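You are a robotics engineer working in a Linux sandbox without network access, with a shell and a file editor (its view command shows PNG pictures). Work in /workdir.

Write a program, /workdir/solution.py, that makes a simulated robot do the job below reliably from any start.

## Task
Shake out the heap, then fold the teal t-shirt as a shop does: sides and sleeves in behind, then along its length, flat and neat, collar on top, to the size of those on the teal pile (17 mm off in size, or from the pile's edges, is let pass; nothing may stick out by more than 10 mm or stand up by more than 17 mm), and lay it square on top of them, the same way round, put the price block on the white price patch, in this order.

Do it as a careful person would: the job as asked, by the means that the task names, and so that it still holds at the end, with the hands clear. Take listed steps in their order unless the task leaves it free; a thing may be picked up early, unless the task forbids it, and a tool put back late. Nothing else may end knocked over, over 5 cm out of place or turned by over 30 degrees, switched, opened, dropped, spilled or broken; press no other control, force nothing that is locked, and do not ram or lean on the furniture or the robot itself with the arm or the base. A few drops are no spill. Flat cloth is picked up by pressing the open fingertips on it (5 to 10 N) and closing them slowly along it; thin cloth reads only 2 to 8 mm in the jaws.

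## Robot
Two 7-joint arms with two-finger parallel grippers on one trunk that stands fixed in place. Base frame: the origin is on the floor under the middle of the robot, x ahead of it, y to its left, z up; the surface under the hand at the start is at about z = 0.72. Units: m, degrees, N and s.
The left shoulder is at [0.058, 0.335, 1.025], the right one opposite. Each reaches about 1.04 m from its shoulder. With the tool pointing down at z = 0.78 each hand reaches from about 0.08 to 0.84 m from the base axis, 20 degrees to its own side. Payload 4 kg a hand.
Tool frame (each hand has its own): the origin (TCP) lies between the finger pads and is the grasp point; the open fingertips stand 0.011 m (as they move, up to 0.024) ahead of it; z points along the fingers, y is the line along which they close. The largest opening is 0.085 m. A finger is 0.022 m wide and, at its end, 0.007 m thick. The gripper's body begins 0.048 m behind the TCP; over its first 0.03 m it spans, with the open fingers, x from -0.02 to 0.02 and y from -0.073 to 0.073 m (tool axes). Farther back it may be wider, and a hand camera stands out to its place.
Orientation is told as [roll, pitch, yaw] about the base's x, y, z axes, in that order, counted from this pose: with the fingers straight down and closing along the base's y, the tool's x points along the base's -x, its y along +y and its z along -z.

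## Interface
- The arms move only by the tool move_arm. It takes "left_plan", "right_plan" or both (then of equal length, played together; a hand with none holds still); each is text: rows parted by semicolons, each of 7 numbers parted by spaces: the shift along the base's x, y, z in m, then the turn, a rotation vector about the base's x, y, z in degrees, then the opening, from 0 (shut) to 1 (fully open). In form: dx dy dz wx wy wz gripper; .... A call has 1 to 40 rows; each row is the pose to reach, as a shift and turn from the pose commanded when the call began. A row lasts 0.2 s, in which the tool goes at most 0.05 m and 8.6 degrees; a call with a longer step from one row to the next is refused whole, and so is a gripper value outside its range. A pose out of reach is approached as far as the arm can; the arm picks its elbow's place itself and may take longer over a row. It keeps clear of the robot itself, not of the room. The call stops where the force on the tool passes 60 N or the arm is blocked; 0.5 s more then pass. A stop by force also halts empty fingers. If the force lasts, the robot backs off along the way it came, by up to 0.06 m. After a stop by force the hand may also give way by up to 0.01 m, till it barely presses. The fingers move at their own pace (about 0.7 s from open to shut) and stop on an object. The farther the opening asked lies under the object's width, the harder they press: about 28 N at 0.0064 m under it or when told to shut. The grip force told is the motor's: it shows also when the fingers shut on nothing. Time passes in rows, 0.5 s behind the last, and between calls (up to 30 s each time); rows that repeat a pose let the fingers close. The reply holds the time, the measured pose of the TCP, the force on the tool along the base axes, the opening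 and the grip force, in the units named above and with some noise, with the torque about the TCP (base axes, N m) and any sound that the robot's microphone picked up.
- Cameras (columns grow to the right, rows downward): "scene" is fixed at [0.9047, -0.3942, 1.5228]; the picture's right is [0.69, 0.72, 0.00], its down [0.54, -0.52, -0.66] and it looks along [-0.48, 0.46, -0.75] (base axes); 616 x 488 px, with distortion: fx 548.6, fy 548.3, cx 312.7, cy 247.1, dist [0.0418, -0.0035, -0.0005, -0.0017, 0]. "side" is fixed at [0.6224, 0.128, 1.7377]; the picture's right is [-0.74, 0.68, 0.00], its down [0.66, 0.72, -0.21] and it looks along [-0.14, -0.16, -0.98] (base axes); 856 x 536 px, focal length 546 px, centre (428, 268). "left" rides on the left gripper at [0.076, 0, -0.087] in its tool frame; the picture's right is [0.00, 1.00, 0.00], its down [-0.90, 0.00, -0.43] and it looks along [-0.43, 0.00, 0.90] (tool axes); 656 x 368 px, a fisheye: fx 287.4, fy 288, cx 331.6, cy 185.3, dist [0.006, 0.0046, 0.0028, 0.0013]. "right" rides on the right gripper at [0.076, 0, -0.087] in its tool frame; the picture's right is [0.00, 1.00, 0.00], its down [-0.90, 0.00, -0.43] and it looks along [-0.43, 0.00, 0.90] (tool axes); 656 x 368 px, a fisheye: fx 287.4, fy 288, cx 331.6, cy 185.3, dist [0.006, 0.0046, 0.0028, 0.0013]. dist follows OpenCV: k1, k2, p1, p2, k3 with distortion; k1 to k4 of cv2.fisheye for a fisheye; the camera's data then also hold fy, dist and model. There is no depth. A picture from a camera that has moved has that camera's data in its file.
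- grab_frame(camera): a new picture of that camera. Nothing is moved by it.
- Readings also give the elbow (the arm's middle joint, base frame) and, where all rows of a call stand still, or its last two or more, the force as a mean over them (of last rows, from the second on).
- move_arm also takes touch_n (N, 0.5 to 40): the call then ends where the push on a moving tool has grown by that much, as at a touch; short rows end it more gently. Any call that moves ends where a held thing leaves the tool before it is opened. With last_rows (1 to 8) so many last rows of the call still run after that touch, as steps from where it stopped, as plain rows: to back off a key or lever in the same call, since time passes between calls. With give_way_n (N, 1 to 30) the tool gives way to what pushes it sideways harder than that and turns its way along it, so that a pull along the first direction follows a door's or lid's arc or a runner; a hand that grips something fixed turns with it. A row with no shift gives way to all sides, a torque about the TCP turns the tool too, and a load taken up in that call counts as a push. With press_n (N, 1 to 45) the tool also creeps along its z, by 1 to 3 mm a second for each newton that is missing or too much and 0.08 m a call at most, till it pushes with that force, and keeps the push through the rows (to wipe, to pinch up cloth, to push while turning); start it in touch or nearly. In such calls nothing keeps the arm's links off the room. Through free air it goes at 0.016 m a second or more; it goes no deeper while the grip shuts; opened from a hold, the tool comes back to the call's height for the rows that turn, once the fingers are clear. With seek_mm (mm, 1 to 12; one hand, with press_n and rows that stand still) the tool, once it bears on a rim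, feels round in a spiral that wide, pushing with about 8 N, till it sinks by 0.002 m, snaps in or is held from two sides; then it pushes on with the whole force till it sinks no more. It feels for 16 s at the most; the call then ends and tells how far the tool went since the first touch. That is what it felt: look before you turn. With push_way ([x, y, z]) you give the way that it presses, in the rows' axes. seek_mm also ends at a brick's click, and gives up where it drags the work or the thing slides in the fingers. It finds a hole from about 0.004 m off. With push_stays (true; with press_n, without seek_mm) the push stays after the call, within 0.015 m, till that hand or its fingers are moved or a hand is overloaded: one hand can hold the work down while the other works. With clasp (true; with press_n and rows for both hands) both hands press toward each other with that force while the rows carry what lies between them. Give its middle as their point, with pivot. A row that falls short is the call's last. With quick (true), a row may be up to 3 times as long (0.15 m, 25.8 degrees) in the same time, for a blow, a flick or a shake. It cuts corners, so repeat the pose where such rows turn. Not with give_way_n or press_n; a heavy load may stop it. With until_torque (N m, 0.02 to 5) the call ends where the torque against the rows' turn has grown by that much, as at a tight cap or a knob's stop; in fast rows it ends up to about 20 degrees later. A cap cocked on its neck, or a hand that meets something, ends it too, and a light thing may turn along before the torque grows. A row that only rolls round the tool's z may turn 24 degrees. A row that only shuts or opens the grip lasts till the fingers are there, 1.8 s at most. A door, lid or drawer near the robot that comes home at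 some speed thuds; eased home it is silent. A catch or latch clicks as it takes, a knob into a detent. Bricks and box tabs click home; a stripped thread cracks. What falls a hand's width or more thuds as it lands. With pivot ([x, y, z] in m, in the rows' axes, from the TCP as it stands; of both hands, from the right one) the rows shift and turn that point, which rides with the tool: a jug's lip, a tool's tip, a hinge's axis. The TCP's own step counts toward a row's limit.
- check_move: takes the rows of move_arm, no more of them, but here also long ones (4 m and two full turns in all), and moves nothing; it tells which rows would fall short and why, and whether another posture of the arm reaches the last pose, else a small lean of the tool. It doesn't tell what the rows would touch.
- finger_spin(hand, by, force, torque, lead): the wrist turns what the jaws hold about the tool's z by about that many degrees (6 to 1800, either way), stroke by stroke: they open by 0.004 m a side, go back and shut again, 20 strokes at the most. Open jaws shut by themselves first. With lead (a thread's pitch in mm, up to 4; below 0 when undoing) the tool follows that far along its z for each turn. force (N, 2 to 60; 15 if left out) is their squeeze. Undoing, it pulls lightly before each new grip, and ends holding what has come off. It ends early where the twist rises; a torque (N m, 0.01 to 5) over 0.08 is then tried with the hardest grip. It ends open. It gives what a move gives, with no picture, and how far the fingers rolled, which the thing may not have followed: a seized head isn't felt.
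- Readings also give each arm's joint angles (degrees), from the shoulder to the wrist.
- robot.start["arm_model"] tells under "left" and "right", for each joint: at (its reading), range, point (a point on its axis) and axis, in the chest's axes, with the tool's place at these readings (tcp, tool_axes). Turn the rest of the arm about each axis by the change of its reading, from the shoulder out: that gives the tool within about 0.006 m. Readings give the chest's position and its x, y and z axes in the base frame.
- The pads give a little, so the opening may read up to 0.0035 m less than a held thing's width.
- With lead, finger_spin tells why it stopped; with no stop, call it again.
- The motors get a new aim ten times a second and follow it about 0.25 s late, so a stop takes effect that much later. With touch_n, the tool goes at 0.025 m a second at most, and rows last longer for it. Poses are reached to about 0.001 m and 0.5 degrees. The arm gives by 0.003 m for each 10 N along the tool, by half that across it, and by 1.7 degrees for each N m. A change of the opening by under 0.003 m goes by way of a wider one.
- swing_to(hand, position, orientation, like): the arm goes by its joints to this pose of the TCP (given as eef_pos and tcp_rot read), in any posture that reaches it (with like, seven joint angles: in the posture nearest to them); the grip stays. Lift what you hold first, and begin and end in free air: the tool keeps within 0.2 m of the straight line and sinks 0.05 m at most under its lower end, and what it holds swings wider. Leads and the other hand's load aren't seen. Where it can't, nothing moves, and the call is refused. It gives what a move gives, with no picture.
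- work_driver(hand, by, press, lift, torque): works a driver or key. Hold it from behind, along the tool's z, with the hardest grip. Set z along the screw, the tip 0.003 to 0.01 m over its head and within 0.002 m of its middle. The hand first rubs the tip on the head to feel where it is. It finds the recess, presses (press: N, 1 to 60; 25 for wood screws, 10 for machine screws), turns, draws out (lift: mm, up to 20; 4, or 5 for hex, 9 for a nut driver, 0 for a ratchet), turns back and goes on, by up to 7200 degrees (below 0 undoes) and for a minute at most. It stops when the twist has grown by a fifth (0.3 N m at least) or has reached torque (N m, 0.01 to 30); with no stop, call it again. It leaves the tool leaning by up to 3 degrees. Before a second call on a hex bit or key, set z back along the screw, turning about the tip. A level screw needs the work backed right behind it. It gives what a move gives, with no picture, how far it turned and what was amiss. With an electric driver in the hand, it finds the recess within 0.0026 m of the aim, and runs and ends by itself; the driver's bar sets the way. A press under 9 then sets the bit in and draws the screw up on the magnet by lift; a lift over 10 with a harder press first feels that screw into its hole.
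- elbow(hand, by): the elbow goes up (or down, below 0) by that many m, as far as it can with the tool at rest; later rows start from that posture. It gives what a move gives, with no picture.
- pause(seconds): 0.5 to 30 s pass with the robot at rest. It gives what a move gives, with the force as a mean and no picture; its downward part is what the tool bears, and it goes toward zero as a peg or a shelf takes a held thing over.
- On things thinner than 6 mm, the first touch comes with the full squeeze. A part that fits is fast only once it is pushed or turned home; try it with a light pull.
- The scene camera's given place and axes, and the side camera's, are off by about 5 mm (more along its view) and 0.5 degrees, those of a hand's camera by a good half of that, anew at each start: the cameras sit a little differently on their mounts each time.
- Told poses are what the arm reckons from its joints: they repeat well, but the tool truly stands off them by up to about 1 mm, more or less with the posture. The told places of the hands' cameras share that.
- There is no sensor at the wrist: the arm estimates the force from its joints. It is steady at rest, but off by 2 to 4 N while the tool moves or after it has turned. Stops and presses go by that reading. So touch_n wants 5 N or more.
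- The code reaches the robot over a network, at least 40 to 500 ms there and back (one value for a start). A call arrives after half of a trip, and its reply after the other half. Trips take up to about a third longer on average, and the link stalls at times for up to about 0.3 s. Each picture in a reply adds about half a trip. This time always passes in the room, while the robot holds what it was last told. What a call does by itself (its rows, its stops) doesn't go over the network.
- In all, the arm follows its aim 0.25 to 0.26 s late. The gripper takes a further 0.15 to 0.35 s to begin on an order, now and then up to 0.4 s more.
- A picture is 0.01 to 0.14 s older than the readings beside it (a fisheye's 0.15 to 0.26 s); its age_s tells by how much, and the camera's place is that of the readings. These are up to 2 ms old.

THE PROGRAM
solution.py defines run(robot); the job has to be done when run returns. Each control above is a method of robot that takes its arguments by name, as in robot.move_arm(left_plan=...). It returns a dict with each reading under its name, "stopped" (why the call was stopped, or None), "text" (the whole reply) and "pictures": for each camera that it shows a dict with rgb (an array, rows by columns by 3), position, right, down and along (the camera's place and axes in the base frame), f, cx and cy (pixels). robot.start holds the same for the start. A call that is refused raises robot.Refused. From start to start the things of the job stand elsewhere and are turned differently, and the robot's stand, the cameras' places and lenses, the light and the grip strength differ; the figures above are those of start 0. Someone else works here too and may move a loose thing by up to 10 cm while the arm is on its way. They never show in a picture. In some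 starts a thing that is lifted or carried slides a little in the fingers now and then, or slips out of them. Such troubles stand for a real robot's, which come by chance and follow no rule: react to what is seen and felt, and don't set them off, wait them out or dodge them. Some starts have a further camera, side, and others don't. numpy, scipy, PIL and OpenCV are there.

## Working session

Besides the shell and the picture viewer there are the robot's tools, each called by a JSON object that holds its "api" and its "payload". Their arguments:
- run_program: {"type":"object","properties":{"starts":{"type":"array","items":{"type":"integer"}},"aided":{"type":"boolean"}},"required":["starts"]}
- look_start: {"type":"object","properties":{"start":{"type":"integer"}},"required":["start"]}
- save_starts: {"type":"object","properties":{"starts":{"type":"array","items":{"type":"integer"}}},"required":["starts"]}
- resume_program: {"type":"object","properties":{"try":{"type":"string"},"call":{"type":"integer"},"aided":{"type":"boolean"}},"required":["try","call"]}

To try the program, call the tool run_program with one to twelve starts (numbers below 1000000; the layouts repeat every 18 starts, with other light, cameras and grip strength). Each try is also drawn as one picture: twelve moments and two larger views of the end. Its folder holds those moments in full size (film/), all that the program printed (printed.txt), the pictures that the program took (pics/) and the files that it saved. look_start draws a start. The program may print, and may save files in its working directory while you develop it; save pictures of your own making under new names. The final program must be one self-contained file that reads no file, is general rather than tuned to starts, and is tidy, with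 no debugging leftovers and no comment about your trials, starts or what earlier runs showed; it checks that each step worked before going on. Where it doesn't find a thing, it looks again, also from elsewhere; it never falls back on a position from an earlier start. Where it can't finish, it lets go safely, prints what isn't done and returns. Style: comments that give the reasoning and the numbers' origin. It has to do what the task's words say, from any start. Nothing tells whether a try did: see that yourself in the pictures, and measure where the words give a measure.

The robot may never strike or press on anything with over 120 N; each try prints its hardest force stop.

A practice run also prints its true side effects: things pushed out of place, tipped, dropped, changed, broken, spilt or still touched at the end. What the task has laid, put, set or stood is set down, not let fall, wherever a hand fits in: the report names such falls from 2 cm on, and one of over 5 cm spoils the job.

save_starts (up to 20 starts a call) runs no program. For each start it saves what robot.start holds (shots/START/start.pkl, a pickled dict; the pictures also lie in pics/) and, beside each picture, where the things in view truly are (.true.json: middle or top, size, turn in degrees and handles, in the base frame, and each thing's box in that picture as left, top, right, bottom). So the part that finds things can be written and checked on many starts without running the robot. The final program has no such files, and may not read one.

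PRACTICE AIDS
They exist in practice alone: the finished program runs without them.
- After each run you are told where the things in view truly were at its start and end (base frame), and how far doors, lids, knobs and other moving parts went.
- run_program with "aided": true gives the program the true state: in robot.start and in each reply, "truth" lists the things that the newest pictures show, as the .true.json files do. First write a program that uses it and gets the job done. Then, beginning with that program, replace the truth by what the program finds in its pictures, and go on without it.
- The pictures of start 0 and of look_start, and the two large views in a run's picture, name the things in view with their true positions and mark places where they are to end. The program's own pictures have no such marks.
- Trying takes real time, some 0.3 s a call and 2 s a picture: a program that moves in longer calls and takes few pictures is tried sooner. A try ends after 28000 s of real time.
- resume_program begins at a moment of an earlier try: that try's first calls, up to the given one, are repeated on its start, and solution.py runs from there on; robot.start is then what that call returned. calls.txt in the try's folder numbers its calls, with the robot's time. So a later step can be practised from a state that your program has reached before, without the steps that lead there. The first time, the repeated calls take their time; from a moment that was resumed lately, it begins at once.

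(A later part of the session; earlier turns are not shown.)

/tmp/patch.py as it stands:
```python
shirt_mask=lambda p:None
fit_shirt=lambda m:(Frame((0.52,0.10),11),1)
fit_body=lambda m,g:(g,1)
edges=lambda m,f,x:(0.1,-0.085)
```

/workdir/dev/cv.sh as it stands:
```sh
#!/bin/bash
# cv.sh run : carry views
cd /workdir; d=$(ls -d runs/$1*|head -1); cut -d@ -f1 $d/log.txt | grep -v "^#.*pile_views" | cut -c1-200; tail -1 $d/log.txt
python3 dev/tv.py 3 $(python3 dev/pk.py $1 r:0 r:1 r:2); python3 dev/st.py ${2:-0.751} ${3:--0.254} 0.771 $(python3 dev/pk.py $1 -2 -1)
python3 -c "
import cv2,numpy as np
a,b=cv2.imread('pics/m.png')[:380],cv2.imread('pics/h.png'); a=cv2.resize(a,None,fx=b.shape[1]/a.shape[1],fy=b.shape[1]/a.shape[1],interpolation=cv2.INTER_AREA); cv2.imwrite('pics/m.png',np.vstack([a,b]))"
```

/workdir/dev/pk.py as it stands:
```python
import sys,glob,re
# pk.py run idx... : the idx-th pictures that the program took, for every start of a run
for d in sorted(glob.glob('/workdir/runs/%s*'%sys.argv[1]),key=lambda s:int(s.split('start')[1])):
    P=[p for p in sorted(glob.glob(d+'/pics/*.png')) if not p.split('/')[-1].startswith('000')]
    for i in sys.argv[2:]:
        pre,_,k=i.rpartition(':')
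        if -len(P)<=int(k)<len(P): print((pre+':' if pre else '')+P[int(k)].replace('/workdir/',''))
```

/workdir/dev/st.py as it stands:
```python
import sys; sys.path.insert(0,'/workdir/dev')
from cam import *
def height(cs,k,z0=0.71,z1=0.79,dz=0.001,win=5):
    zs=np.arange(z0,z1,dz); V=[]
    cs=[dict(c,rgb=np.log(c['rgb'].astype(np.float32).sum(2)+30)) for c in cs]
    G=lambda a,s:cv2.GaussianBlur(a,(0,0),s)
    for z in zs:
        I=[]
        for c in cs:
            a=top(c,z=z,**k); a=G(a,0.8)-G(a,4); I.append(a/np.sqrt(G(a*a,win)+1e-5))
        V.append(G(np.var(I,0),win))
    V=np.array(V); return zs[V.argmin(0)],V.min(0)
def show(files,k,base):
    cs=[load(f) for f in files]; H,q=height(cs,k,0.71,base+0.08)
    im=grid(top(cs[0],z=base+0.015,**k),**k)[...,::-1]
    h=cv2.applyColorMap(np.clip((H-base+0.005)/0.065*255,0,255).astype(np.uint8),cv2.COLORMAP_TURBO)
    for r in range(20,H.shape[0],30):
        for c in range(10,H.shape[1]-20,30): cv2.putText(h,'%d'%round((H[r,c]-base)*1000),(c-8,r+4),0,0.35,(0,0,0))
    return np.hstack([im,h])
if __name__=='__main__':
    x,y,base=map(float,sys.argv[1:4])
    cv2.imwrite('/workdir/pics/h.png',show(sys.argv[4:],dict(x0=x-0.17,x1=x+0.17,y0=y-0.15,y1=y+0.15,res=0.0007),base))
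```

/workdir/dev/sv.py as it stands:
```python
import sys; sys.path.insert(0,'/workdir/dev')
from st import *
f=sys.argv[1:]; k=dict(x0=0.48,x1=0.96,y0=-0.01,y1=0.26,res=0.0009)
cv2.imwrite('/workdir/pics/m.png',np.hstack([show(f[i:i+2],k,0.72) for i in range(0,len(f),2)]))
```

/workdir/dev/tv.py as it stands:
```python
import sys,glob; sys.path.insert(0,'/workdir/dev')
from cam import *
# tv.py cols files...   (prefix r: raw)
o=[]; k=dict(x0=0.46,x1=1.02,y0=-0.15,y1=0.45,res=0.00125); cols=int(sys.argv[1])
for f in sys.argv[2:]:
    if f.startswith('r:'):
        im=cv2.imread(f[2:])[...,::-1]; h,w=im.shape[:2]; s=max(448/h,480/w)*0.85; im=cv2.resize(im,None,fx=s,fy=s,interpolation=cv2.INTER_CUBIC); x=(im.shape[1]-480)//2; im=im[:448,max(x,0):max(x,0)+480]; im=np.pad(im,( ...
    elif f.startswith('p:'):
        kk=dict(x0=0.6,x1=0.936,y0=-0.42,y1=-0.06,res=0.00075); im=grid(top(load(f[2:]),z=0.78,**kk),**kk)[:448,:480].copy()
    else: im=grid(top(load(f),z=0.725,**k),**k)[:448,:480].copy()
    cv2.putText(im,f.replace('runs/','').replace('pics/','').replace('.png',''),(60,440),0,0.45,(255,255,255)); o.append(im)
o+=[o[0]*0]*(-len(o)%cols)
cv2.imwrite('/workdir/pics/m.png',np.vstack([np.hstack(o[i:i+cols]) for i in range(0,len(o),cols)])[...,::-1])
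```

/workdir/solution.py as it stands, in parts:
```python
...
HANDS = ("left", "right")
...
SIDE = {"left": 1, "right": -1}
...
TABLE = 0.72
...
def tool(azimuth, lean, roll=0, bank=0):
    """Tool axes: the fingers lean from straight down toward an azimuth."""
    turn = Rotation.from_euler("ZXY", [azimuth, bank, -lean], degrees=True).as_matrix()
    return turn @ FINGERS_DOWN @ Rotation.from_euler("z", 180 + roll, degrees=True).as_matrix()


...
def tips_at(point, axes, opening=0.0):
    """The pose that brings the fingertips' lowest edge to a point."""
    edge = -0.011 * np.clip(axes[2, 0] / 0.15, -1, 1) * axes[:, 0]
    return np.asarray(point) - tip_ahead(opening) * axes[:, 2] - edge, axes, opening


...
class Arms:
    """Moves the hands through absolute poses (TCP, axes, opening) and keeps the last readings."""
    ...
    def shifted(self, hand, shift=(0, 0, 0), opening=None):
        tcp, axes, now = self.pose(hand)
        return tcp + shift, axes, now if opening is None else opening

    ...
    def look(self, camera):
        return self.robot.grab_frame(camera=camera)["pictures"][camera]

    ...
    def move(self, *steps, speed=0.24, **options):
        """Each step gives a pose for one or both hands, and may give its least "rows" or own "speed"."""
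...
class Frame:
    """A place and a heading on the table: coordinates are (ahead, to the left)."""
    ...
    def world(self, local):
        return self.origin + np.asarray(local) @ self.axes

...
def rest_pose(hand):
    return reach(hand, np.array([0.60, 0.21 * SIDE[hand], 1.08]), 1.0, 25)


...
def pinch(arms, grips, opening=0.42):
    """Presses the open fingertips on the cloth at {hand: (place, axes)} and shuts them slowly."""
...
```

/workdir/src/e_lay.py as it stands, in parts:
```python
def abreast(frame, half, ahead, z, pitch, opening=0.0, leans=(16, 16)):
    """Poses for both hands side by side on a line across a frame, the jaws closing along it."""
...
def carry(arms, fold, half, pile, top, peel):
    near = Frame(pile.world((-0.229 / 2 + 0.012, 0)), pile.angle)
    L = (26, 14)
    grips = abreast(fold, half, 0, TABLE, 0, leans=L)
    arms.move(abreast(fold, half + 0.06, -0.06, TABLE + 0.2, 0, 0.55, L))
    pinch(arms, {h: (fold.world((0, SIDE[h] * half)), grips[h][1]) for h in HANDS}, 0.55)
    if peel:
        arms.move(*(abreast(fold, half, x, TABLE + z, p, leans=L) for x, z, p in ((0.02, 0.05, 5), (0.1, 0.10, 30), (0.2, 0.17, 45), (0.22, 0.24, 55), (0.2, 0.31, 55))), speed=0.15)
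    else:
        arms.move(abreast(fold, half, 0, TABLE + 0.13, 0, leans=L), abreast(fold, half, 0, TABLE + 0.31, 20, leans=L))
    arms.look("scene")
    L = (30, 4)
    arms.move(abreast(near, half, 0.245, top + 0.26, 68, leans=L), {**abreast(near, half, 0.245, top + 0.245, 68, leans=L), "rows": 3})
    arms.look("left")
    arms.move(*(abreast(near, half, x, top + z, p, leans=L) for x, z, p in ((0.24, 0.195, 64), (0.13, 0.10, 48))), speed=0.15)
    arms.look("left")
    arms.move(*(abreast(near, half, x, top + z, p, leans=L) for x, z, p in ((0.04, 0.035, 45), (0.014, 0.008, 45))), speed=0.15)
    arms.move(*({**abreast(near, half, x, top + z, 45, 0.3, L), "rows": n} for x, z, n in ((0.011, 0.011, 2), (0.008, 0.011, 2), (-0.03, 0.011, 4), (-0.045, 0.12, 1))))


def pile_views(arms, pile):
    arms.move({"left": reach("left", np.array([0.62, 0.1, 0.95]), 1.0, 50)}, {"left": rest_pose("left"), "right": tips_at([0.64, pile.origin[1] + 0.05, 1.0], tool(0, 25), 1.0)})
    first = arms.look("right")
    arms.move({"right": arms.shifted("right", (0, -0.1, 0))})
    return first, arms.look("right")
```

```bash
cd /workdir; cut -d@ -f1 runs/022_start0/log.txt | grep -v "move_ \(overview\|st\|unpinch\)" | cut -c1-190; python3 dev/tv.py 4 $(python3 dev/pk.py 022 -7 r:-6 -5 r:-4); cp pics/m.png pics/m1.png;  python3 dev/sv.py $(python3 dev/pk.py 022 -2 -1); python3 -c "
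import cv2,numpy as np
a,b=cv2.imread('pics/m1.png'),cv2.imread('pics/m.png'); a=np.vstack([a[:,:960],a[:,960:]]); s=b.shape[0]/a.shape[0]; a=cv2.resize(a,None,fx=s,fy=s,interpolation=cv2.INTER_AREA); cv2.imwrite('pics/m.png',np.hstack([a,b]))"
```

```text
#1 move_  real 63 t 88.9  | l [0.879, 0.22, 0.755] w3.2 g4 F[-3, 3, -4] | r [0.879, -0.023, 0.754] w2.1 g28 F[-2, 0, 0] 
#4 look left overview ([[0.519, 0.26, 0.728], [0.51, -0.035, 0.725], [0.796, -0.08, 0.721], [0.795, 0.235, 0.721]], 'neck', [0.927, 0.104, 0.722], 'top', 0.752, 'open', 0.88)
[0.50996252 0.11877848] -0.8827451191611999 0.7419354838709677 [array([ 0.155, -0.153]), array([ 0.153, -0.151]), array([ 0.152, -0.148])]
#5 move_ tuck real 84 t 97.3  | l [0.87, 0.197, 0.946] w35.9 g0 F[-1, 2, -5] | r [0.561, 0.001, 0.925] w35.9 g0 F[-1, -1, 0] 
#6 move_ tuck/pinch real 131 t 106.9  | l [0.868, 0.196, 0.758] w4.0 g28 F[-1, 2, -5] | r [0.555, 0.199, 0.758] w3.6 g4 F[-1, -1, -1] 
#7 move_ tuck real 152 t 109.7  | l [0.863, 0.018, 0.916] w3.6 g28 F[-3, 2, -4] | r [0.551, 0.02, 0.915] w3.6 g4 F[-1, -1, 1] 
#8 look scene tuck ([[0.519, 0.035, 0.847], [0.517, -0.026, 0.725], [0.796, -0.08, 0.721], [0.843, 0.044, 0.777]], 'neck', [0.929, 0.018, 0.826], 'top', 0.916, 'open', 0.26)
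#9 move_ tuck real 189 t 113.6  | l [0.868, 0.194, 0.757] w3.6 g28 F[-1, 3, -3] | r [0.554, 0.196, 0.758] w3.6 g5 F[0, -1, 0] 
#10 move_ tuck real 211 t 118.3  | l [0.876, 0.197, 0.936] w85.3 g0 F[-1, 2, -3] | r [0.568, -0.049, 0.935] w85.3 g0 F[-2, 0, 0] 
#12 look left overview ([[0.522, 0.172, 0.721], [0.517, -0.025, 0.726], [0.801, -0.079, 0.721], [0.831, 0.111, 0.721]], 'neck', [0.93, 0.128, 0.722], 'top', 0.745, 'open', 0.72)
[array([ 0.105, -0.141]), array([ 0.104, -0.137]), array([ 0.109, -0.134]), array([ 0.114, -0.193]), array([ 0.121, -0.156])]
#13 move_ tuck real 219 t 124.7  | l [0.864, 0.06, 0.946] w36.3 g0 F[-1, 2, -3] | r [0.559, -0.0, 0.925] w36.3 g0 F[-2, -1, 0] 
#14 move_ tuck/pinch real 243 t 129.4  | l [0.865, 0.06, 0.757] w3.2 g28 F[-1, 4, -6] | r [0.557, 0.048, 0.758] w3.2 g26 F[-1, -1, 0] 
#15 move_ tuck real 260 t 131.6  | l [0.861, 0.24, 0.917] w3.2 g27 F[-1, 3, -5] | r [0.549, 0.229, 0.916] w3.2 g26 F[-2, -2, 0] 
#16 look scene tuck ([[0.525, 0.172, 0.722], [0.513, 0.213, 0.828], [0.826, 0.188, 0.751], [0.841, 0.12, 0.721]], 'neck', [0.913, 0.243, 0.823], 'top', 0.907, 'open', 0.29)
#17 move_ tuck real 293 t 135.5  | l [0.867, 0.063, 0.757] w3.2 g28 F[-2, 3, -4] | r [0.558, 0.051, 0.757] w3.2 g26 F[-2, -2, 0] 
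#18 move_ tuck real 313 t 139.3  | l [0.871, 0.059, 0.936] w85.3 g0 F[-1, 3, -4] | r [0.563, -0.049, 0.935] w85.3 g0 F[-1, -1, -1] 
#20 look left overview ([[0.525, 0.17, 0.722], [0.511, 0.099, 0.721], [0.824, 0.182, 0.725], [0.842, 0.119, 0.721]], 'neck', [0.925, 0.124, 0.722], 'top', 0.751, 'open', 0.52)
[array([ 0.099, -0.085]), array([ 0.101, -0.08 ]), array([ 0.105, -0.073]), array([ 0.108, -0.068]), array([ 0.117, -0.063])]
#22 look left st ([[0.525, 0.17, 0.722], [0.511, 0.099, 0.721], [0.824, 0.182, 0.725], [0.842, 0.119, 0.721]], 'neck', [0.925, 0.124, 0.722], 'top', 0.751, 'open', 0.52)
#24 look left st ([[0.525, 0.17, 0.722], [0.511, 0.099, 0.721], [0.824, 0.182, 0.725], [0.842, 0.119, 0.721]], 'neck', [0.925, 0.124, 0.722], 'top', 0.751, 'open', 0.52)
```

View /workdir/pics/m.png

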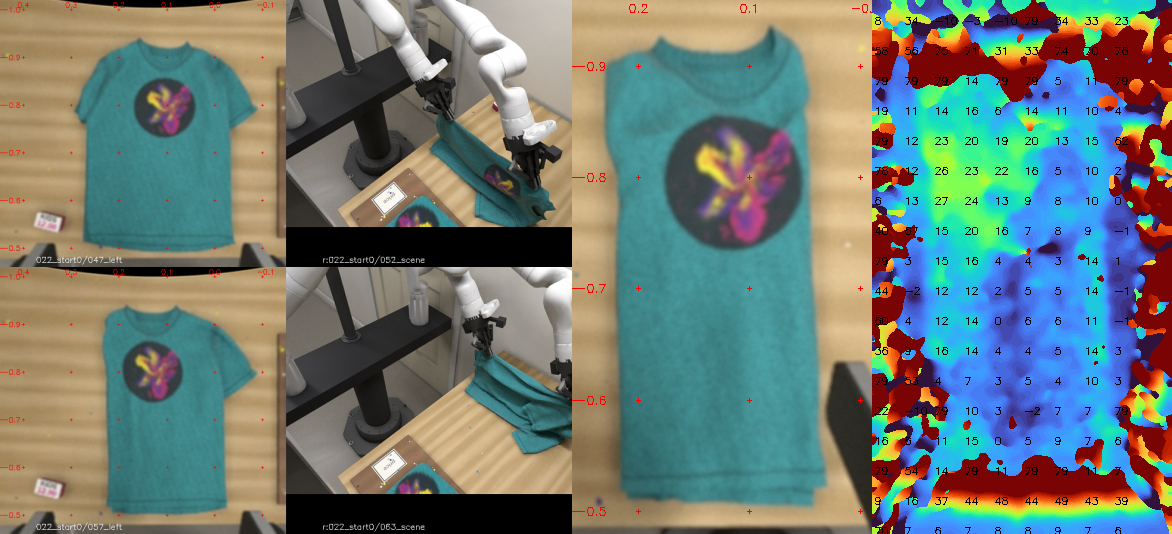

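```bash
cd /workdir; cat > src/y_main.py <<'E'
def main(robot):
    arms = Arms(robot)
    pile = Frame((0.751, -0.254), 1)
    fold = Frame((0.70, 0.132), 3)
    carry(arms, fold, 0.089 - 0.04, pile, 0.771, True)
    pile_views(arms, pile)
E
sed -i 's/0.245, top/0.225, top/g; s/(0.24, 0.195, 64)/(0.22, 0.195, 64)/' src/e_lay.py; sed -i 's/r:0 r:1 r:2/r:-5 r:-4 r:-3/' dev/cv.sh
sed -i 's/    arms.look("scene")\n//' src/e_lay.py
cat src/[a-z]_*.py > solution.py; sed -n '46,48p' runs/022_start0/calls.txt
```

```text
46 141.6 s move_arm
47 141.8 s grab_frame
48 143.4 s move_arm
```

{"api": "resume_program", "payload": {"try": "runs/022_start0", "call": 47, "aided": true}}

```text
start 0: the program ran to its end; ended at 174 s after 14 calls; force stops 0; side effects: none; picture: runs/023_start0/film.png
truly, at the start (base frame, m): teal t-shirt middle [0.745, 0.146, 0.752], its own corners (two of the hem, then the upper outer ends) [[0.666, 0.141, 0.721], [0.738, 0.151, 0.721], [0.794, 0.048, 0.721], [0.69, 0.223, 0.721]], the middle of its top edge [0.829, 0.124, 0.725], 20% lying open; price block middle [0.563, 0.337, 0.735], turned -105.0 degrees; white price patch top [0.568, -0.25, 0.729], turned -90.0 degrees; market board middle [0.703, -0.251, 0.724], turned -90.0 degrees; folded teal t-shirt middle [0.751, -0.254, 0.76], turned -89.0 degrees; folded teal t-shirt middle [0.749, -0.251, 0.739], turned -92.0 degrees
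truly, at the end (base frame, m): teal t-shirt middle [0.753, -0.264, 0.782], its own corners (two of the hem, then the upper outer ends) [[0.816, -0.203, 0.782], [0.823, -0.312, 0.782], [0.824, -0.234, 0.785], [0.813, -0.26, 0.775]], the middle of its top edge [0.869, -0.284, 0.767], 32% lying open; price block middle [0.563, 0.337, 0.735], turned -105.0 degrees; white price patch top [0.568, -0.25, 0.729], turned -90.0 degrees; folded teal t-shirt middle [0.751, -0.254, 0.76], turned -89.0 degrees; folded teal t-shirt middle [0.749, -0.251, 0.739], turned -92.0 degrees; market board middle [0.703, -0.251, 0.724], turned -90.0 degrees; bottle of white paint middle [0.837, -0.48, 1.179], turned -99.0 degrees; bottle cap middle [0.837, -0.48, 1.256], turned -99.0 degrees
```

```bash
cd /workdir; dev/cv.sh 023
```

```text
#1 move_ carry real 460 t 145.1  | l [0.635, 0.237, 0.943] w47.3 g0 F[-1, 4, -2] | r [0.645, 0.026, 0.944] w47.7 g0 F[0, 1, 0] 
#2 move_ carry/pinch real 519 t 150.4  | l [0.697, 0.181, 0.758] w6.3 g21 F[-1, 3, -3] | r [0.703, 0.079, 0.758] w6.1 g18 F[0, -2, 0] 
#3 move_ carry real 572 t 154.5  | l [0.876, 0.191, 1.045] w6.1 g20 F[-1, 5, -3] | r [0.881, 0.096, 1.044] w5.7 g17 F[-1, -2, -1] 
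#4 look scene carry ([[0.902, 0.194, 0.869], [0.901, 0.105, 0.853], [0.923, 0.188, 0.897], [0.897, 0.127, 0.885]], 'neck', [0.934, 0.116, 0.834], 'top', 1.047, 'open', 0.1)
#5 move_ carry real 619 t 157.9  | l [0.848, -0.202, 1.026] w6.1 g20 F[-2, 4, -2] | r [0.853, -0.3, 1.025] w5.7 g17 F[-2, 2, -1] 
#6 look left carry ([[0.878, -0.206, 0.856], [0.879, -0.295, 0.84], [0.901, -0.223, 0.878], [0.873, -0.263, 0.869]], 'neck', [0.905, -0.284, 0.824], 'top', 1.03, 'open', 0.11)
#7 move_ carry real 648 t 160.1  | l [0.759, -0.202, 0.889] w6.1 g20 F[0, 3, -2] | r [0.761, -0.301, 0.887] w5.7 g17 F[-2, 1, -1] 
#8 look left carry ([[0.851, -0.206, 0.778], [0.854, -0.306, 0.78], [0.864, -0.235, 0.77], [0.829, -0.258, 0.774]], 'neck', [0.866, -0.288, 0.732], 'top', 0.89, 'open', 0.19)
#9 move_ carry real 678 t 162.6  | l [0.644, -0.205, 0.799] w6.1 g20 F[0, 4, 0] | r [0.648, -0.303, 0.799] w5.7 g17 F[0, 1, 3] 
#10 move_ carry real 701 t 165.5  | l [0.583, -0.204, 0.906] w26.0 g0 F[-2, 5, -4] | r [0.586, -0.305, 0.906] w26.0 g0 F[-2, 0, 0] 
#14 look right pile_views ([[0.816, -0.203, 0.782], [0.823, -0.312, 0.782], [0.824, -0.234, 0.785], [0.813, -0.26, 0.775]], 'neck', [0.869, -0.284, 0.767], 'top', 0.811, 'open', 0.32)
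```

View /workdir/pics/m.png

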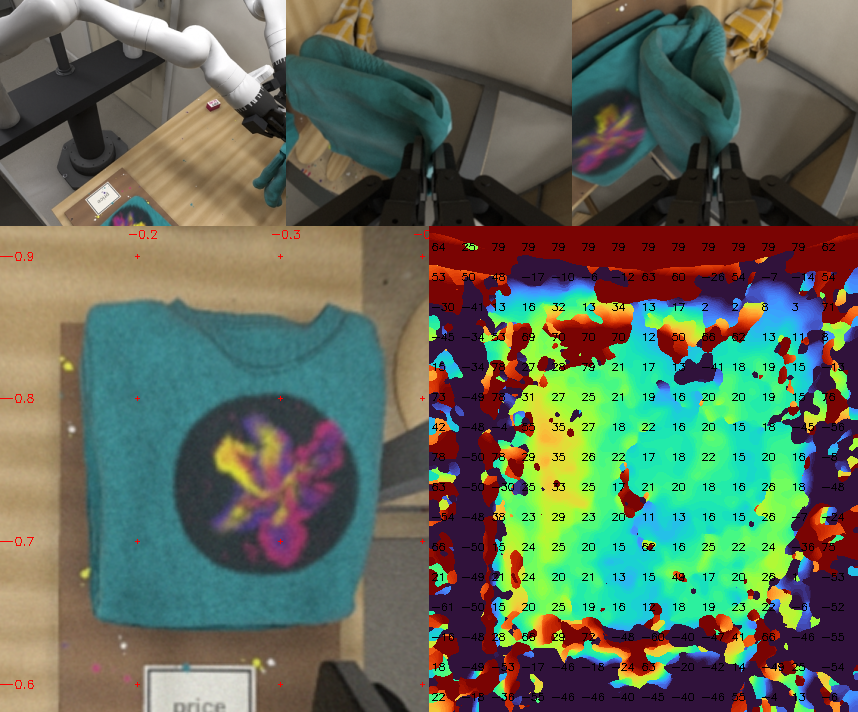

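```bash
cd /workdir; python3 - <<'E'
s=open('src/e_lay.py').read()
i=s.index("    if peel:"); j=s.index("    arms.move(*({**abreast(near, half, x, top + z, 45, 0.3")
s=s[:i]+'''    lift = [abreast(fold, half, x, TABLE + z, p, leans=L) for x, z, p in ((0.02, 0.05, 8), (0.1, 0.11, 30), (0.18, 0.18, 46), (0.18, 0.25, 55))]
    L = (28, 6)
    over = [abreast(Frame(near.world((0, 0.03)), near.angle), half, 0.2, top + 0.24, 60, leans=L), {**abreast(near, half, 0.2, top + 0.23, 60, leans=L), "rows": 3}]
    lay = [{**abreast(near, half, x, top + z, p, leans=L), "speed": 0.17} for x, z, p in ((0.185, 0.2, 57), (0.14, 0.165, 52), (0.085, 0.11, 45), (0.035, 0.04, 45), (0.014, 0.008, 45))]
    arms.move(*lift, *over, *lay[:2])
    arms.look("left")
    arms.move(*lay[2:])
    arms.look("left"); arms.look("side")
'''+s[j:]
open('src/e_lay.py','w').write(s)
E
cat src/[a-z]_*.py > solution.py;RESUME=1 python3 dev/mock.py 3 /tmp/patch.py
```

```text
call 3 ['main:532', 'carry:514'] rows 24 {'arms': 0.012} {'left': [29, 58, -21, 61, -101, -17, 3], 'right': [-5, 36, -6, 99, 34, -9, 60]}
call 5 ['main:532', 'carry:516'] rows 8 {'arms': 0.011, 'left jump': -21.049} {'left': [32, 62, -24, 83, -48, -26, -58], 'right': [6, 46, 10, 122, 22, -35, 68]}
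call 8 ['main:532', 'carry:518'] rows 11 {'arms': 0.011} {'left': [38, 46, -21, 91, -68, -24, -47], 'right': [3, 24, 6, 130, 29, -22, 63]}
call 9 ['main:533', 'pile_views:522'] rows 26 {'arms': 0.032} {'left': [26, 16, 19, 84, -9, 56, 7], 'right': [38, 27, 35, 87, -15, 46, -1]}
mock ok, t 23.5 calls 12 1:0.6/0.6 2:0.0/0.0 8:0.3/0.3 9:1.0/1.0
```

{"api": "resume_program", "payload": {"try": "runs/022_start0", "call": 47, "aided": true}}

```text
start 0: the program ran to its end; ended at 170 s after 12 calls; force stops 0; side effects: none; picture: runs/024_start0/film.png
truly, at the start (base frame, m): teal t-shirt middle [0.745, 0.146, 0.752], its own corners (two of the hem, then the upper outer ends) [[0.666, 0.141, 0.721], [0.738, 0.151, 0.721], [0.794, 0.048, 0.721], [0.69, 0.223, 0.721]], the middle of its top edge [0.829, 0.124, 0.725], 20% lying open; price block middle [0.563, 0.337, 0.735], turned -105.0 degrees; white price patch top [0.568, -0.25, 0.729], turned -90.0 degrees; market board middle [0.703, -0.251, 0.724], turned -90.0 degrees; folded teal t-shirt middle [0.751, -0.254, 0.76], turned -89.0 degrees; folded teal t-shirt middle [0.749, -0.251, 0.739], turned -92.0 degrees
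truly, at the end (base frame, m): teal t-shirt middle [0.732, -0.266, 0.784], its own corners (two of the hem, then the upper outer ends) [[0.794, -0.196, 0.782], [0.789, -0.31, 0.78], [0.813, -0.246, 0.779], [0.782, -0.251, 0.775]], the middle of its top edge [0.853, -0.292, 0.772], 31% lying open; price block middle [0.563, 0.337, 0.735], turned -105.0 degrees; white price patch top [0.568, -0.25, 0.729], turned -90.0 degrees; folded teal t-shirt middle [0.751, -0.254, 0.76], turned -89.0 degrees; folded teal t-shirt middle [0.749, -0.251, 0.739], turned -92.0 degrees; market board middle [0.703, -0.251, 0.724], turned -90.0 degrees; bottle of white paint middle [0.837, -0.48, 1.179], turned -99.0 degrees; bottle cap middle [0.837, -0.48, 1.256], turned -99.0 degrees
```

```bash
cd /workdir; dev/cv.sh 024
```

```text
#1 move_ carry real 6 t 145.1  | l [0.635, 0.237, 0.943] w47.3 g0 F[-1, 4, -2] | r [0.645, 0.026, 0.944] w47.7 g0 F[0, 1, 0] 
#2 move_ carry/pinch real 52 t 149.6  | l [0.697, 0.181, 0.758] w6.3 g20 F[-1, 2, -5] | r [0.703, 0.079, 0.757] w6.1 g18 F[-1, -1, 1] 
#3 move_ carry real 120 t 155.1  | l [0.767, -0.203, 0.953] w6.1 g20 F[1, 4, -3] | r [0.77, -0.3, 0.952] w5.7 g17 F[-1, 2, 0] 
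#4 look left carry ([[0.803, -0.204, 0.777], [0.799, -0.297, 0.775], [0.818, -0.237, 0.786], [0.783, -0.251, 0.778]], 'neck', [0.871, -0.29, 0.758], 'top', 0.955, 'open', 0.15)
#5 move_ carry real 162 t 158.1  | l [0.644, -0.206, 0.8] w6.1 g20 F[1, 4, 0] | r [0.649, -0.302, 0.801] w6.1 g18 F[1, 2, 7] 
#6 look left carry ([[0.795, -0.198, 0.782], [0.79, -0.309, 0.778], [0.822, -0.241, 0.776], [0.783, -0.25, 0.775]], 'neck', [0.868, -0.286, 0.768], 'top', 0.815, 'open', 0.3)
#7 look side carry ([[0.795, -0.198, 0.782], [0.79, -0.309, 0.778], [0.822, -0.241, 0.776], [0.782, -0.25, 0.775]], 'neck', [0.868, -0.286, 0.768], 'top', 0.815, 'open', 0.3)
#8 move_ carry real 207 t 161.4  | l [0.584, -0.206, 0.907] w26.0 g0 F[0, 4, -3] | r [0.585, -0.304, 0.903] w25.2 g0 F[-1, 0, -1] 
#12 look right pile_views ([[0.794, -0.196, 0.782], [0.789, -0.31, 0.78], [0.813, -0.246, 0.779], [0.782, -0.251, 0.775]], 'neck', [0.853, -0.292, 0.772], 'top', 0.815, 'open', 0.31)
```

View /workdir/pics/m.png

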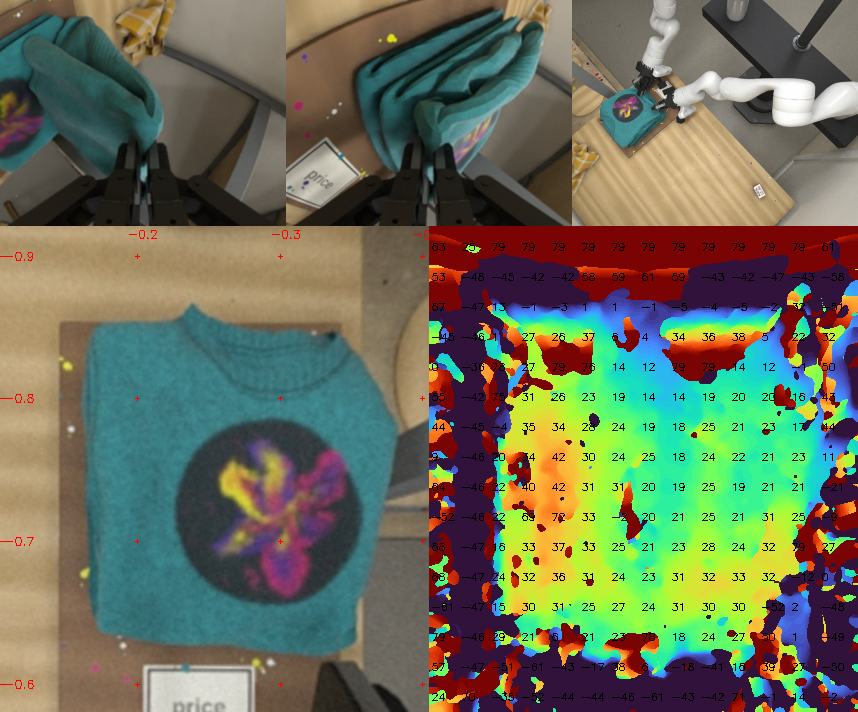

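```bash
cd /workdir; cat > src/y_main.py <<'E'
def st(arms, x=0.72, y=0.13):
    arms.move({"left": tips_at([x, y + 0.05, 1.0], tool(0, 28), 1.0), "right": rest_pose("right")}); arms.look("left")
    arms.move({"left": arms.shifted("left", (0, -0.1, 0))}); arms.look("left")
def main(robot):
    arms = Arms(robot)
    fold = Frame((0.695, 0.132), 3); half = 0.089 - 0.035
    L = (22, 16)
    grips = abreast(fold, half, 0, TABLE, 0, leans=L)
    arms.move(abreast(fold, half + 0.06, -0.06, TABLE + 0.2, 0, 0.55, L))
    pinch(arms, {h: (fold.world((0, SIDE[h] * half)), grips[h][1]) for h in HANDS}, 0.55)
    A = lambda *P, g=0: [abreast(fold, half, x, TABLE + z, p, g, L) for x, z, p in P]
    arms.move(*A((0.02, 0.05, 8), (0.1, 0.115, 28), (0.18, 0.18, 44), (0.2, 0.18, 46)), speed=0.15)
    arms.look("left")
    arms.move(*A((0.18, 0.155, 45), (0.1, 0.085, 45), (0.025, 0.035, 45), (-0.005, 0.012, 45)), speed=0.15)
    arms.look("left")
    arms.move(*A((-0.006, 0.018, 45), (-0.008, 0.018, 45), (-0.04, 0.02, 45), (-0.05, 0.12, 45), g=0.3))
    st(arms)
E
cat src/[a-z]_*.py > solution.py;RESUME=1 python3 dev/mock.py 3 /tmp/patch.py
```

```text
call 3 ['<module>:56', 'main:539'] rows 11 {'arms': 0.027} {'left': [0, 53, -6, 69, -51, 18, -42], 'right': [24, 66, -9, 38, 14, 28, 67]}
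call 5 ['<module>:56', 'main:541'] rows 12 {'arms': 0.027, 'wall': -0.086} {'left': [-30, 76, -56, 113, -24, -40, -31], 'right': [50, 61, 20, 92, 6, -17, 46]}
call 7 ['<module>:56', 'main:543'] rows 6 {'arms': 0.027, 'wall': -0.092} {'left': [-33, 59, -62, 122, -38, -38, -32], 'right': [55, 46, 22, 100, 6, -9, 48]}
call 8 ['main:544', 'st:529'] rows 12 {'wall': -0.05, 'left jump': -26.449} {'left': [31, 36, 27, 72, -13, 48, -6], 'right': [39, 18, 38, 85, -17, 57, 14]}
mock ok, t 17.900000000000006 calls 11 1:0.6/0.6 2:0.0/0.0 7:0.3/0.3 8:1.0/1.0
```

{"api": "resume_program", "payload": {"try": "runs/022_start0", "call": 47, "aided": true}}

```text
start 0: the program ran to its end; ended at 161 s after 5 calls; force stops 0; side effects: mk tee is still touched; pressed on wally- with the arm or base; picture: runs/025_start0/film.png
truly, at the start (base frame, m): teal t-shirt middle [0.745, 0.146, 0.752], its own corners (two of the hem, then the upper outer ends) [[0.666, 0.141, 0.721], [0.738, 0.151, 0.721], [0.794, 0.048, 0.721], [0.69, 0.223, 0.721]], the middle of its top edge [0.829, 0.124, 0.725], 20% lying open; price block middle [0.563, 0.337, 0.735], turned -105.0 degrees; white price patch top [0.568, -0.25, 0.729], turned -90.0 degrees; market board middle [0.703, -0.251, 0.724], turned -90.0 degrees; folded teal t-shirt middle [0.751, -0.254, 0.76], turned -89.0 degrees; folded teal t-shirt middle [0.749, -0.251, 0.739], turned -92.0 degrees
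truly, at the end (base frame, m): teal t-shirt middle [0.843, 0.088, 0.804], its own corners (two of the hem, then the upper outer ends) [[0.853, 0.14, 0.785], [0.778, 0.095, 0.722], [0.815, 0.144, 0.721], [0.831, 0.125, 0.751]], the middle of its top edge [0.902, 0.091, 0.722], 15% lying open; price block middle [0.563, 0.337, 0.735], turned -105.0 degrees; white price patch top [0.568, -0.25, 0.729], turned -90.0 degrees; folded teal t-shirt middle [0.751, -0.254, 0.76], turned -89.0 degrees; folded teal t-shirt middle [0.749, -0.251, 0.739], turned -92.0 degrees; market board middle [0.703, -0.251, 0.724], turned -90.0 degrees; yellow tea towel middle [1.068, -0.274, 0.743], its own corners [[1.048, -0.239, 0.721], [1.015, -0.359, 0.726], [1.049, -0.353, 0.768], [1.193, -0.172, 0.72]], 22% lying open
ERR Setback('a move was stopped in row 6 (left hand): the arm was blocked (upper arm on something outside); the commanded pose is now the measured one')
```

```bash
cd /workdir; sed -i 's/} 0.771 /} ${4:-0.771} /' dev/cv.sh; dev/cv.sh 025 0.8 0.13 0.72
```

```text
#1 move_  real 6 t 145.8  | l [0.63, 0.24, 0.943] w47.3 g0 F[0, 3, -3] | r [0.64, 0.019, 0.944] w46.4 g0 F[-1, 1, 1] 
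#2 move_ pinch real 98 t 153.9  | l [0.691, 0.184, 0.758] w5.7 g21 F[-1, 2, -4] | r [0.698, 0.076, 0.758] w6.1 g13 F[-1, -1, 1] 
#3 move_  real 129 t 156.8  | l [0.874, 0.194, 0.919] w5.7 g21 F[-2, 5, -4] | r [0.879, 0.091, 0.919] w5.3 g28 F[-2, -2, -1] 
#4 look left  ([[0.878, 0.204, 0.745], [0.879, 0.111, 0.726], [0.895, 0.192, 0.77], [0.873, 0.127, 0.747]], 'neck', [0.927, 0.119, 0.722], 'top', 0.919, 'open', 0.11)
#5 move_  real 168 t 159.5 STOP stopped in row 6 (left hand): the arm was blocked (upper arm on something outside); the commanded pose is now the measured one | l [0.806, 0.102, 0.92] w4.8 g19 F[6, 50
t: 159.5
left_eef_pos: [0.8057, 0.102, 0.9195]
left_tcp_rot: [57.5, -4.6, -124.1]
left_force: [5.8, 50.0, -11.7]
left_moment: [-2.66, -0.74, -3.76]
left_width: 0.0048
left_gripper_force: 18.9
left_joint angles: [-16.8, 58.2, -45.8, 84.5, -38.9, -3.3, -12.4]
left_elbow: [0.398, 0.44, 1.251]
right_eef
Traceback (most recent call last):
  File "solution.py", line 571, in run
    try: main(Spy(robot))
         ~~~~^^^^^^^^^^^^
  File "solution.py", line 541, in main
    arms.move(*A((0.18, 0.155, 45), (0.1, 0.085, 45), (0.025, 0.035, 45), (-0.005, 0.012, 45)), speed=0.15)
    ~~~~~~~~~^^^^^^^^^^^^^^^^^^^^^^^^^^^^^^^^^^^^^^^^^^^^^^^^^^^^^^^^^^^^^^^^^^^^^^^^^^^^^^^^^^^^^^^^^^^^^^
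  File "solution.py", line 165, in move
    raise Setback("a move was %s" % stop)
<run_path>.Setback: a move was stopped in row 6 (left hand): the arm was blocked (upper arm on something outside); the commanded pose is now the measured one

Traceback (most recent call last):
  File "/workdir/dev/tv.py", line 12, in <module>
    o+=[o[0]*0]*(-len(o)%cols)
        ~^^^
IndexError: list index out of range
```

View /workdir/pics/m.png

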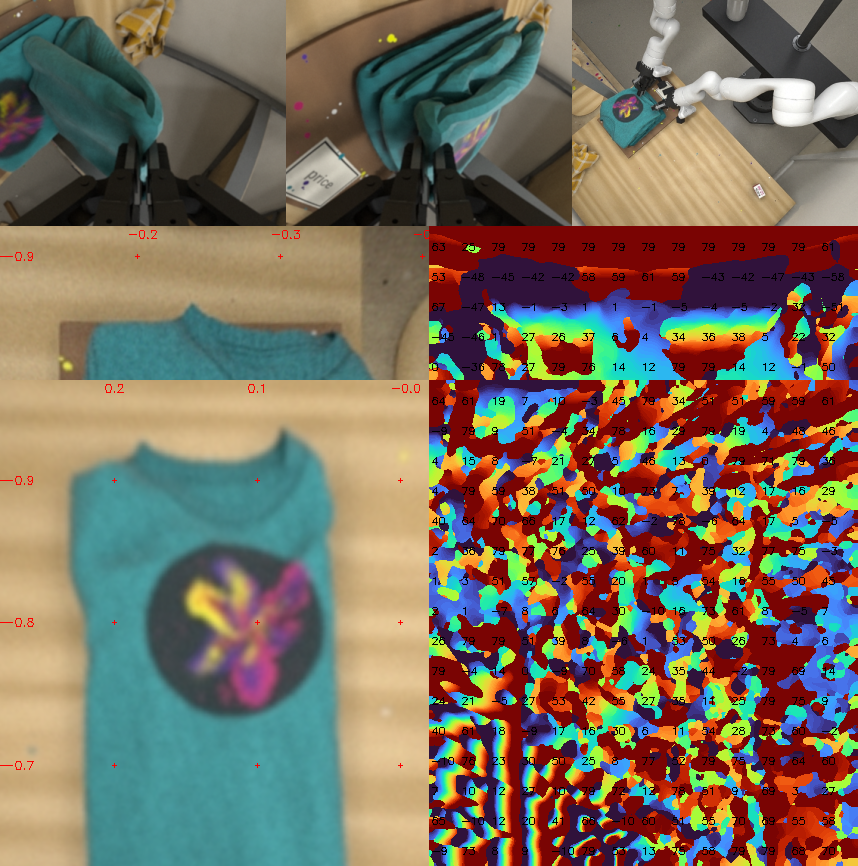

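```bash
cd /workdir; sed -i 's/L = (22, 16)/L = (11, 27)/; s/(0.1, 0.085, 45), (0.025, 0.035, 45), (-0.005, 0.012, 45)/(0.1, 0.085, 32), (0.025, 0.035, 28), (-0.005, 0.012, 28)/; s/(-0.006, 0.018, 45), (-0.008, 0.018, 45), (-0.04, 0.02, 45), (-0.05, 0.12, 45)/(-0.006, 0.015, 28), (-0.008, 0.015, 28), (-0.04, 0.018, 28), (-0.05, 0.12, 20)/' src/y_main.py; cat src/[a-z]_*.py > solution.py;RESUME=1 python3 dev/mock.py 3 /tmp/patch.py; cat dev/kin.py
```

```text
call 2 ['main:537', 'pinch:373'] rows 13 {'arms': 0.034} {'left': [15, 62, 15, 61, -29, 59, -86], 'right': [15, 75, -25, 38, -4, 59, 75]}
call 3 ['<module>:56', 'main:539'] rows 11 {'arms': 0.031} {'left': [13, 51, 9, 69, -33, 15, -70], 'right': [17, 67, -21, 42, 5, 23, 85]}
call 5 ['<module>:56', 'main:541'] rows 11 {'arms': 0.031} {'left': [8, 50, -5, 100, -36, 1, -65], 'right': [16, 62, -20, 81, 1, 5, 78]}
call 7 ['<module>:56', 'main:543'] rows 6 {'arms': 0.031} {'left': [23, 37, 16, 98, -34, 29, -75], 'right': [16, 49, -22, 80, -2, 24, 73]}
mock ok, t 17.5 calls 11 1:0.6/0.6 2:0.0/0.0 7:0.3/0.3 8:1.0/1.0
import sys; sys.path.insert(0,'/workdir/dev')
from base import *
AM=pickle.load(open('/workdir/shots/0/start.pkl','rb'))['arm_model']
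def fk(h,q):
    m=AM[h]; R=np.eye(3); t=np.zeros(3); P=[];A=[]
    for i in range(7):
        p=np.array(m['point'][i]); ax=np.array(m['axis'][i]); ax/=np.linalg.norm(ax)
        P.append(R@p+t+[0,0,1.025]); A.append(R@ax)
        Ri=Rot.from_rotvec(ax*np.radians(q[i]-m['at'][i])).as_matrix(); t=t+R@(p-Ri@p); R=R@Ri
    return R@m['tcp']+t+[0,0,1.025], R@np.array(m['tool_axes']).T, np.array(P), np.array(A)
def solve(h,q,p,R,lam=0.02,w=0.3):
    q=np.array(q,float)
    for it in range(100):
        pp,RR,P,A=fk(h,q); e=np.r_[p-pp,w*Rot.from_matrix(R@RR.T).as_rotvec()]
        if np.abs(e).max()<2e-4: break
        J=np.vstack([np.cross(A,pp-P).T,w*A.T]); q+=np.degrees(J.T@np.linalg.solve(J@J.T+lam**2*np.eye(6),e))
    return q
def follow(h,q,p,R,n=20):
    p0,R1,_,_=fk(h,q); w=Rot.from_matrix(R@R1.T).as_rotvec(); Q=[]
    for a in np.linspace(0,1,n+1)[1:]:
        q=solve(h,q,p0*(1-a)+np.array(p)*a,Rot.from_rotvec(w*a).as_matrix()@R1); Q.append(q)
    return np.array(Q)
if __name__=='__main__':
    q=[12.2, 17.4, -1.0, 90.3, -0.6, 47.4, 2.1]
    print(follow('right',q,[0.5,-0.2,1.05],tool(50,95))[-1].round(1),[-69.9, 99.4, -93.9, 139.5, -8.7, -19.3, 104.3])
    Q=follow('right',q,[0.45,-0.2,1.15],tool(35,65))[-1];print(Q.round(1),[17.3, -17.9, 19.7, 134.7, -80.9, 29.6, 102.7])
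    print(follow('right',Q,[0.6,0,1.15],tool(30,30))[-1].round(1),[24.2, 23.8, -12.4, 65.3, 7.8, 61.7, -6.0])
    print(follow('left',[8.1, 16.2, 0.7, 92.0, -1.9, 47.0, 3.4],[0.7,0.15,0.95],tool(-10,25))[-1].round(1),[18.6, 36.3, 2.7, 78.5, 2.3, 40.5, -8.3])
```

```bash
cd /workdir; sed -i 's/(0.1, 0.085, 32), (0.025, 0.035, 28), (-0.005, 0.012, 28)/(0.1, 0.085, 28), (0.025, 0.035, 20), (-0.005, 0.012, 18)/; s/0.015, 28)/0.013, 18)/g; s/0.018, 28)/0.018, 18)/;s/(0.18, 0.155, 45)/(0.18, 0.155, 42)/' src/y_main.py; cat src/[a-z]_*.py > solution.py;RESUME=1 python3 dev/mock.py 3 /tmp/patch.py
```

```text
call 2 ['main:537', 'pinch:373'] rows 13 {'arms': 0.034} {'left': [15, 62, 15, 61, -29, 59, -86], 'right': [15, 75, -25, 38, -4, 59, 75]}
call 3 ['<module>:56', 'main:539'] rows 11 {'arms': 0.031} {'left': [13, 51, 9, 69, -33, 15, -70], 'right': [17, 67, -21, 42, 5, 23, 85]}
call 5 ['<module>:56', 'main:541'] rows 11 {'arms': 0.031} {'left': [15, 52, 8, 89, -34, 23, -73], 'right': [15, 64, -23, 69, 0, 23, 77]}
call 7 ['<module>:56', 'main:543'] rows 6 {'arms': 0.03} {'left': [21, 36, 14, 97, -31, 28, -77], 'right': [16, 49, -22, 80, -1, 24, 73]}
mock ok, t 17.5 calls 11 1:0.6/0.6 2:0.0/0.0 7:0.3/0.3 8:1.0/1.0
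```

{"api": "resume_program", "payload": {"try": "runs/022_start0", "call": 47, "aided": true}}

```text
start 0: the program ran to its end; ended at 167 s after 11 calls; force stops 0; side effects: none; picture: runs/026_start0/film.png
truly, at the start (base frame, m): teal t-shirt middle [0.745, 0.146, 0.752], its own corners (two of the hem, then the upper outer ends) [[0.666, 0.141, 0.721], [0.738, 0.151, 0.721], [0.794, 0.048, 0.721], [0.69, 0.223, 0.721]], the middle of its top edge [0.829, 0.124, 0.725], 20% lying open; price block middle [0.563, 0.337, 0.735], turned -105.0 degrees; white price patch top [0.568, -0.25, 0.729], turned -90.0 degrees; market board middle [0.703, -0.251, 0.724], turned -90.0 degrees; folded teal t-shirt middle [0.751, -0.254, 0.76], turned -89.0 degrees; folded teal t-shirt middle [0.749, -0.251, 0.739], turned -92.0 degrees
truly, at the end (base frame, m): teal t-shirt middle [0.779, 0.134, 0.733], its own corners (two of the hem, then the upper outer ends) [[0.834, 0.193, 0.729], [0.854, 0.108, 0.725], [0.831, 0.194, 0.739], [0.838, 0.129, 0.724]], the middle of its top edge [0.901, 0.115, 0.722], 30% lying open; price block middle [0.563, 0.337, 0.735], turned -105.0 degrees; white price patch top [0.568, -0.25, 0.729], turned -90.0 degrees; folded teal t-shirt middle [0.751, -0.254, 0.76], turned -89.0 degrees; folded teal t-shirt middle [0.749, -0.251, 0.739], turned -92.0 degrees; market board middle [0.703, -0.251, 0.724], turned -90.0 degrees
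```

```bash
cd /workdir; dev/cv.sh 026 0.8 0.13 0.72
```

```text
#1 move_  real 6 t 145.1  | l [0.63, 0.235, 0.942] w46.4 g0 F[-1, 3, -2] | r [0.641, 0.015, 0.944] w46.4 g0 F[0, 0, 0] 
#2 move_ pinch real 91 t 153.2  | l [0.692, 0.18, 0.757] w6.3 g14 F[0, 2, -3] | r [0.697, 0.077, 0.757] w4.8 g28 F[-1, 0, 0] 
#3 move_  real 124 t 156.2  | l [0.874, 0.191, 0.918] w6.1 g14 F[0, 4, -4] | r [0.879, 0.087, 0.919] w4.4 g28 F[-2, 0, -1] 
#4 look left  ([[0.879, 0.192, 0.742], [0.881, 0.112, 0.725], [0.894, 0.192, 0.773], [0.876, 0.126, 0.745]], 'neck', [0.926, 0.12, 0.722], 'top', 0.916, 'open', 0.11)
#5 move_  real 167 t 159.8  | l [0.68, 0.179, 0.756] w5.3 g28 F[1, 3, -2] | r [0.685, 0.077, 0.758] w4.4 g28 F[-1, 0, 3] 
#6 look left  ([[0.835, 0.192, 0.729], [0.856, 0.108, 0.724], [0.834, 0.194, 0.739], [0.84, 0.128, 0.724]], 'neck', [0.906, 0.116, 0.722], 'top', 0.764, 'open', 0.29)
#7 move_  real 190 t 162.1  | l [0.633, 0.176, 0.864] w25.2 g0 F[-1, 4, -4] | r [0.638, 0.073, 0.863] w25.2 g0 F[-3, 0, 0] 
#8 move_ st real 194 t 165.1  | l [0.725, 0.181, 1.015] w85.3 g0 F[-2, 2, -5] | r [0.606, -0.209, 1.094] w85.3 g0 F[-1, -1, 0] 
#9 look left st ([[0.834, 0.193, 0.729], [0.854, 0.108, 0.725], [0.831, 0.194, 0.739], [0.838, 0.129, 0.724]], 'neck', [0.901, 0.115, 0.722], 'top', 0.762, 'open', 0.3)
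#10 move_ st real 198 t 166.6  | l [0.725, 0.08, 1.014] w85.3 g0 F[-1, 4, -4] | r [0.606, -0.209, 1.094] w85.3 g0 F[-1, -1, -1] 
#11 look left st ([[0.834, 0.193, 0.729], [0.854, 0.108, 0.725], [0.831, 0.194, 0.739], [0.838, 0.129, 0.724]], 'neck', [0.901, 0.115, 0.722], 'top', 0.762, 'open', 0.3)
#11 look left st ([[0.834, 0.193, 0.729], [0.854, 0.108, 0.725], [0.831, 0.194, 0.739], [0.838, 0.129, 0.724]], 'neck', [0.901, 0.115, 0.722], 'top', 0.762, 'open', 0.3)
```

View /workdir/pics/m.png

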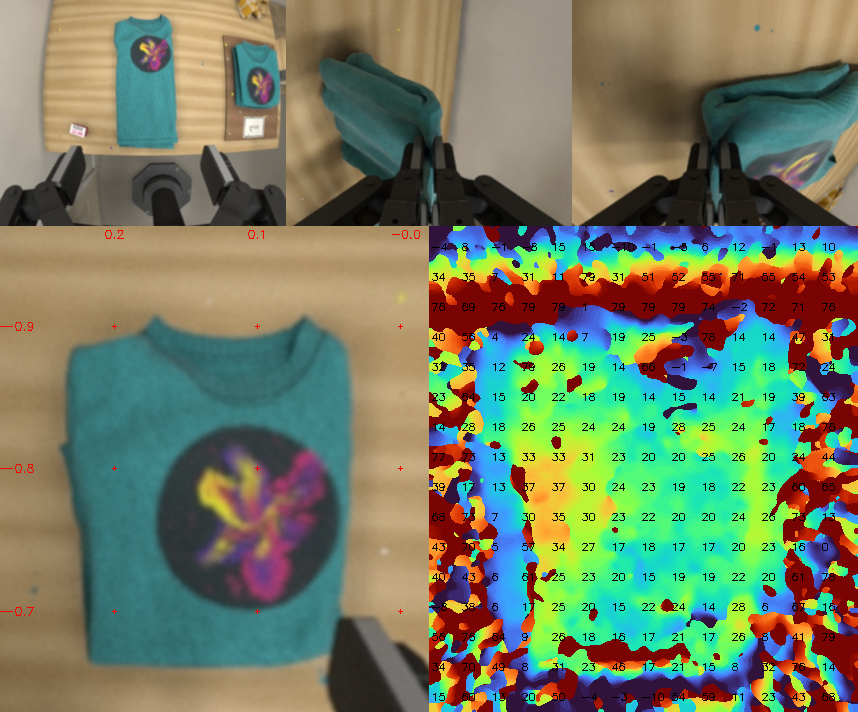

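```bash
cd /workdir; cat > src/y_main.py <<'E'
def st(arms):
    arms.move({"right": tips_at([0.66, -0.2, 1.0], tool(0, 25), 1.0)}); arms.look("right")
    arms.move({"right": arms.shifted("right", (0, -0.1, 0))}); arms.look("right")
def main(robot):
    arms = Arms(robot)
    T = lambda x, y, z, g=0.25: {"right": tips_at([x, y, 0.771 + z], tool(0, 20), g)}
    for x in (0.75, 0.775, 0.80):
        arms.move(T(x, -0.2, 0.06), T(x, -0.2, 0.02), T(x, -0.2, 0.003), T(x, -0.2, 0.003))
        arms.move(T(x, -0.2, 0.06)); arms.look("right")
    st(arms)
    arms.move(T(0.81, -0.27, 0.06, 0.7), T(0.81, -0.27, 0.02, 0.7), T(0.81, -0.27, 0.004, 0.7))
    arms.move({**T(0.81, -0.254, 0.004, 0.7), "rows": 3})
    arms.move(T(0.81, -0.254, 0.06, 0.7))
    st(arms)
E
cat src/[a-z]_*.py > solution.py;RESUME=1 python3 dev/mock.py 3 /tmp/patch.py; tail -1 runs/023_start0/calls.txt
cat > dev/pv.py <<'E'
import sys; sys.path.insert(0,'/workdir/dev')
from st import *
f=sys.argv[1:]; k=dict(x0=0.60,x1=0.92,y0=-0.39,y1=-0.10,res=0.0008)
o=[show(f[i:i+2],k,0.771) for i in range(0,len(f),2)]
for a,n in zip(o,f[::2]): cv2.putText(a,n.split('/')[1],(50,390),0,0.5,(0,0,255))
o+=[o[0]*0]*(len(o)%2)
cv2.imwrite('/workdir/pics/m.png',np.vstack([np.hstack(o[i:i+2]) for i in range(0,len(o),2)]))
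E
```

```text
mock ok, t 16.700000000000003 calls 20 1:1.0/0.2 10:1.0/1.0 14:1.0/0.7 17:1.0/1.0
61 173.7 s grab_frame
```

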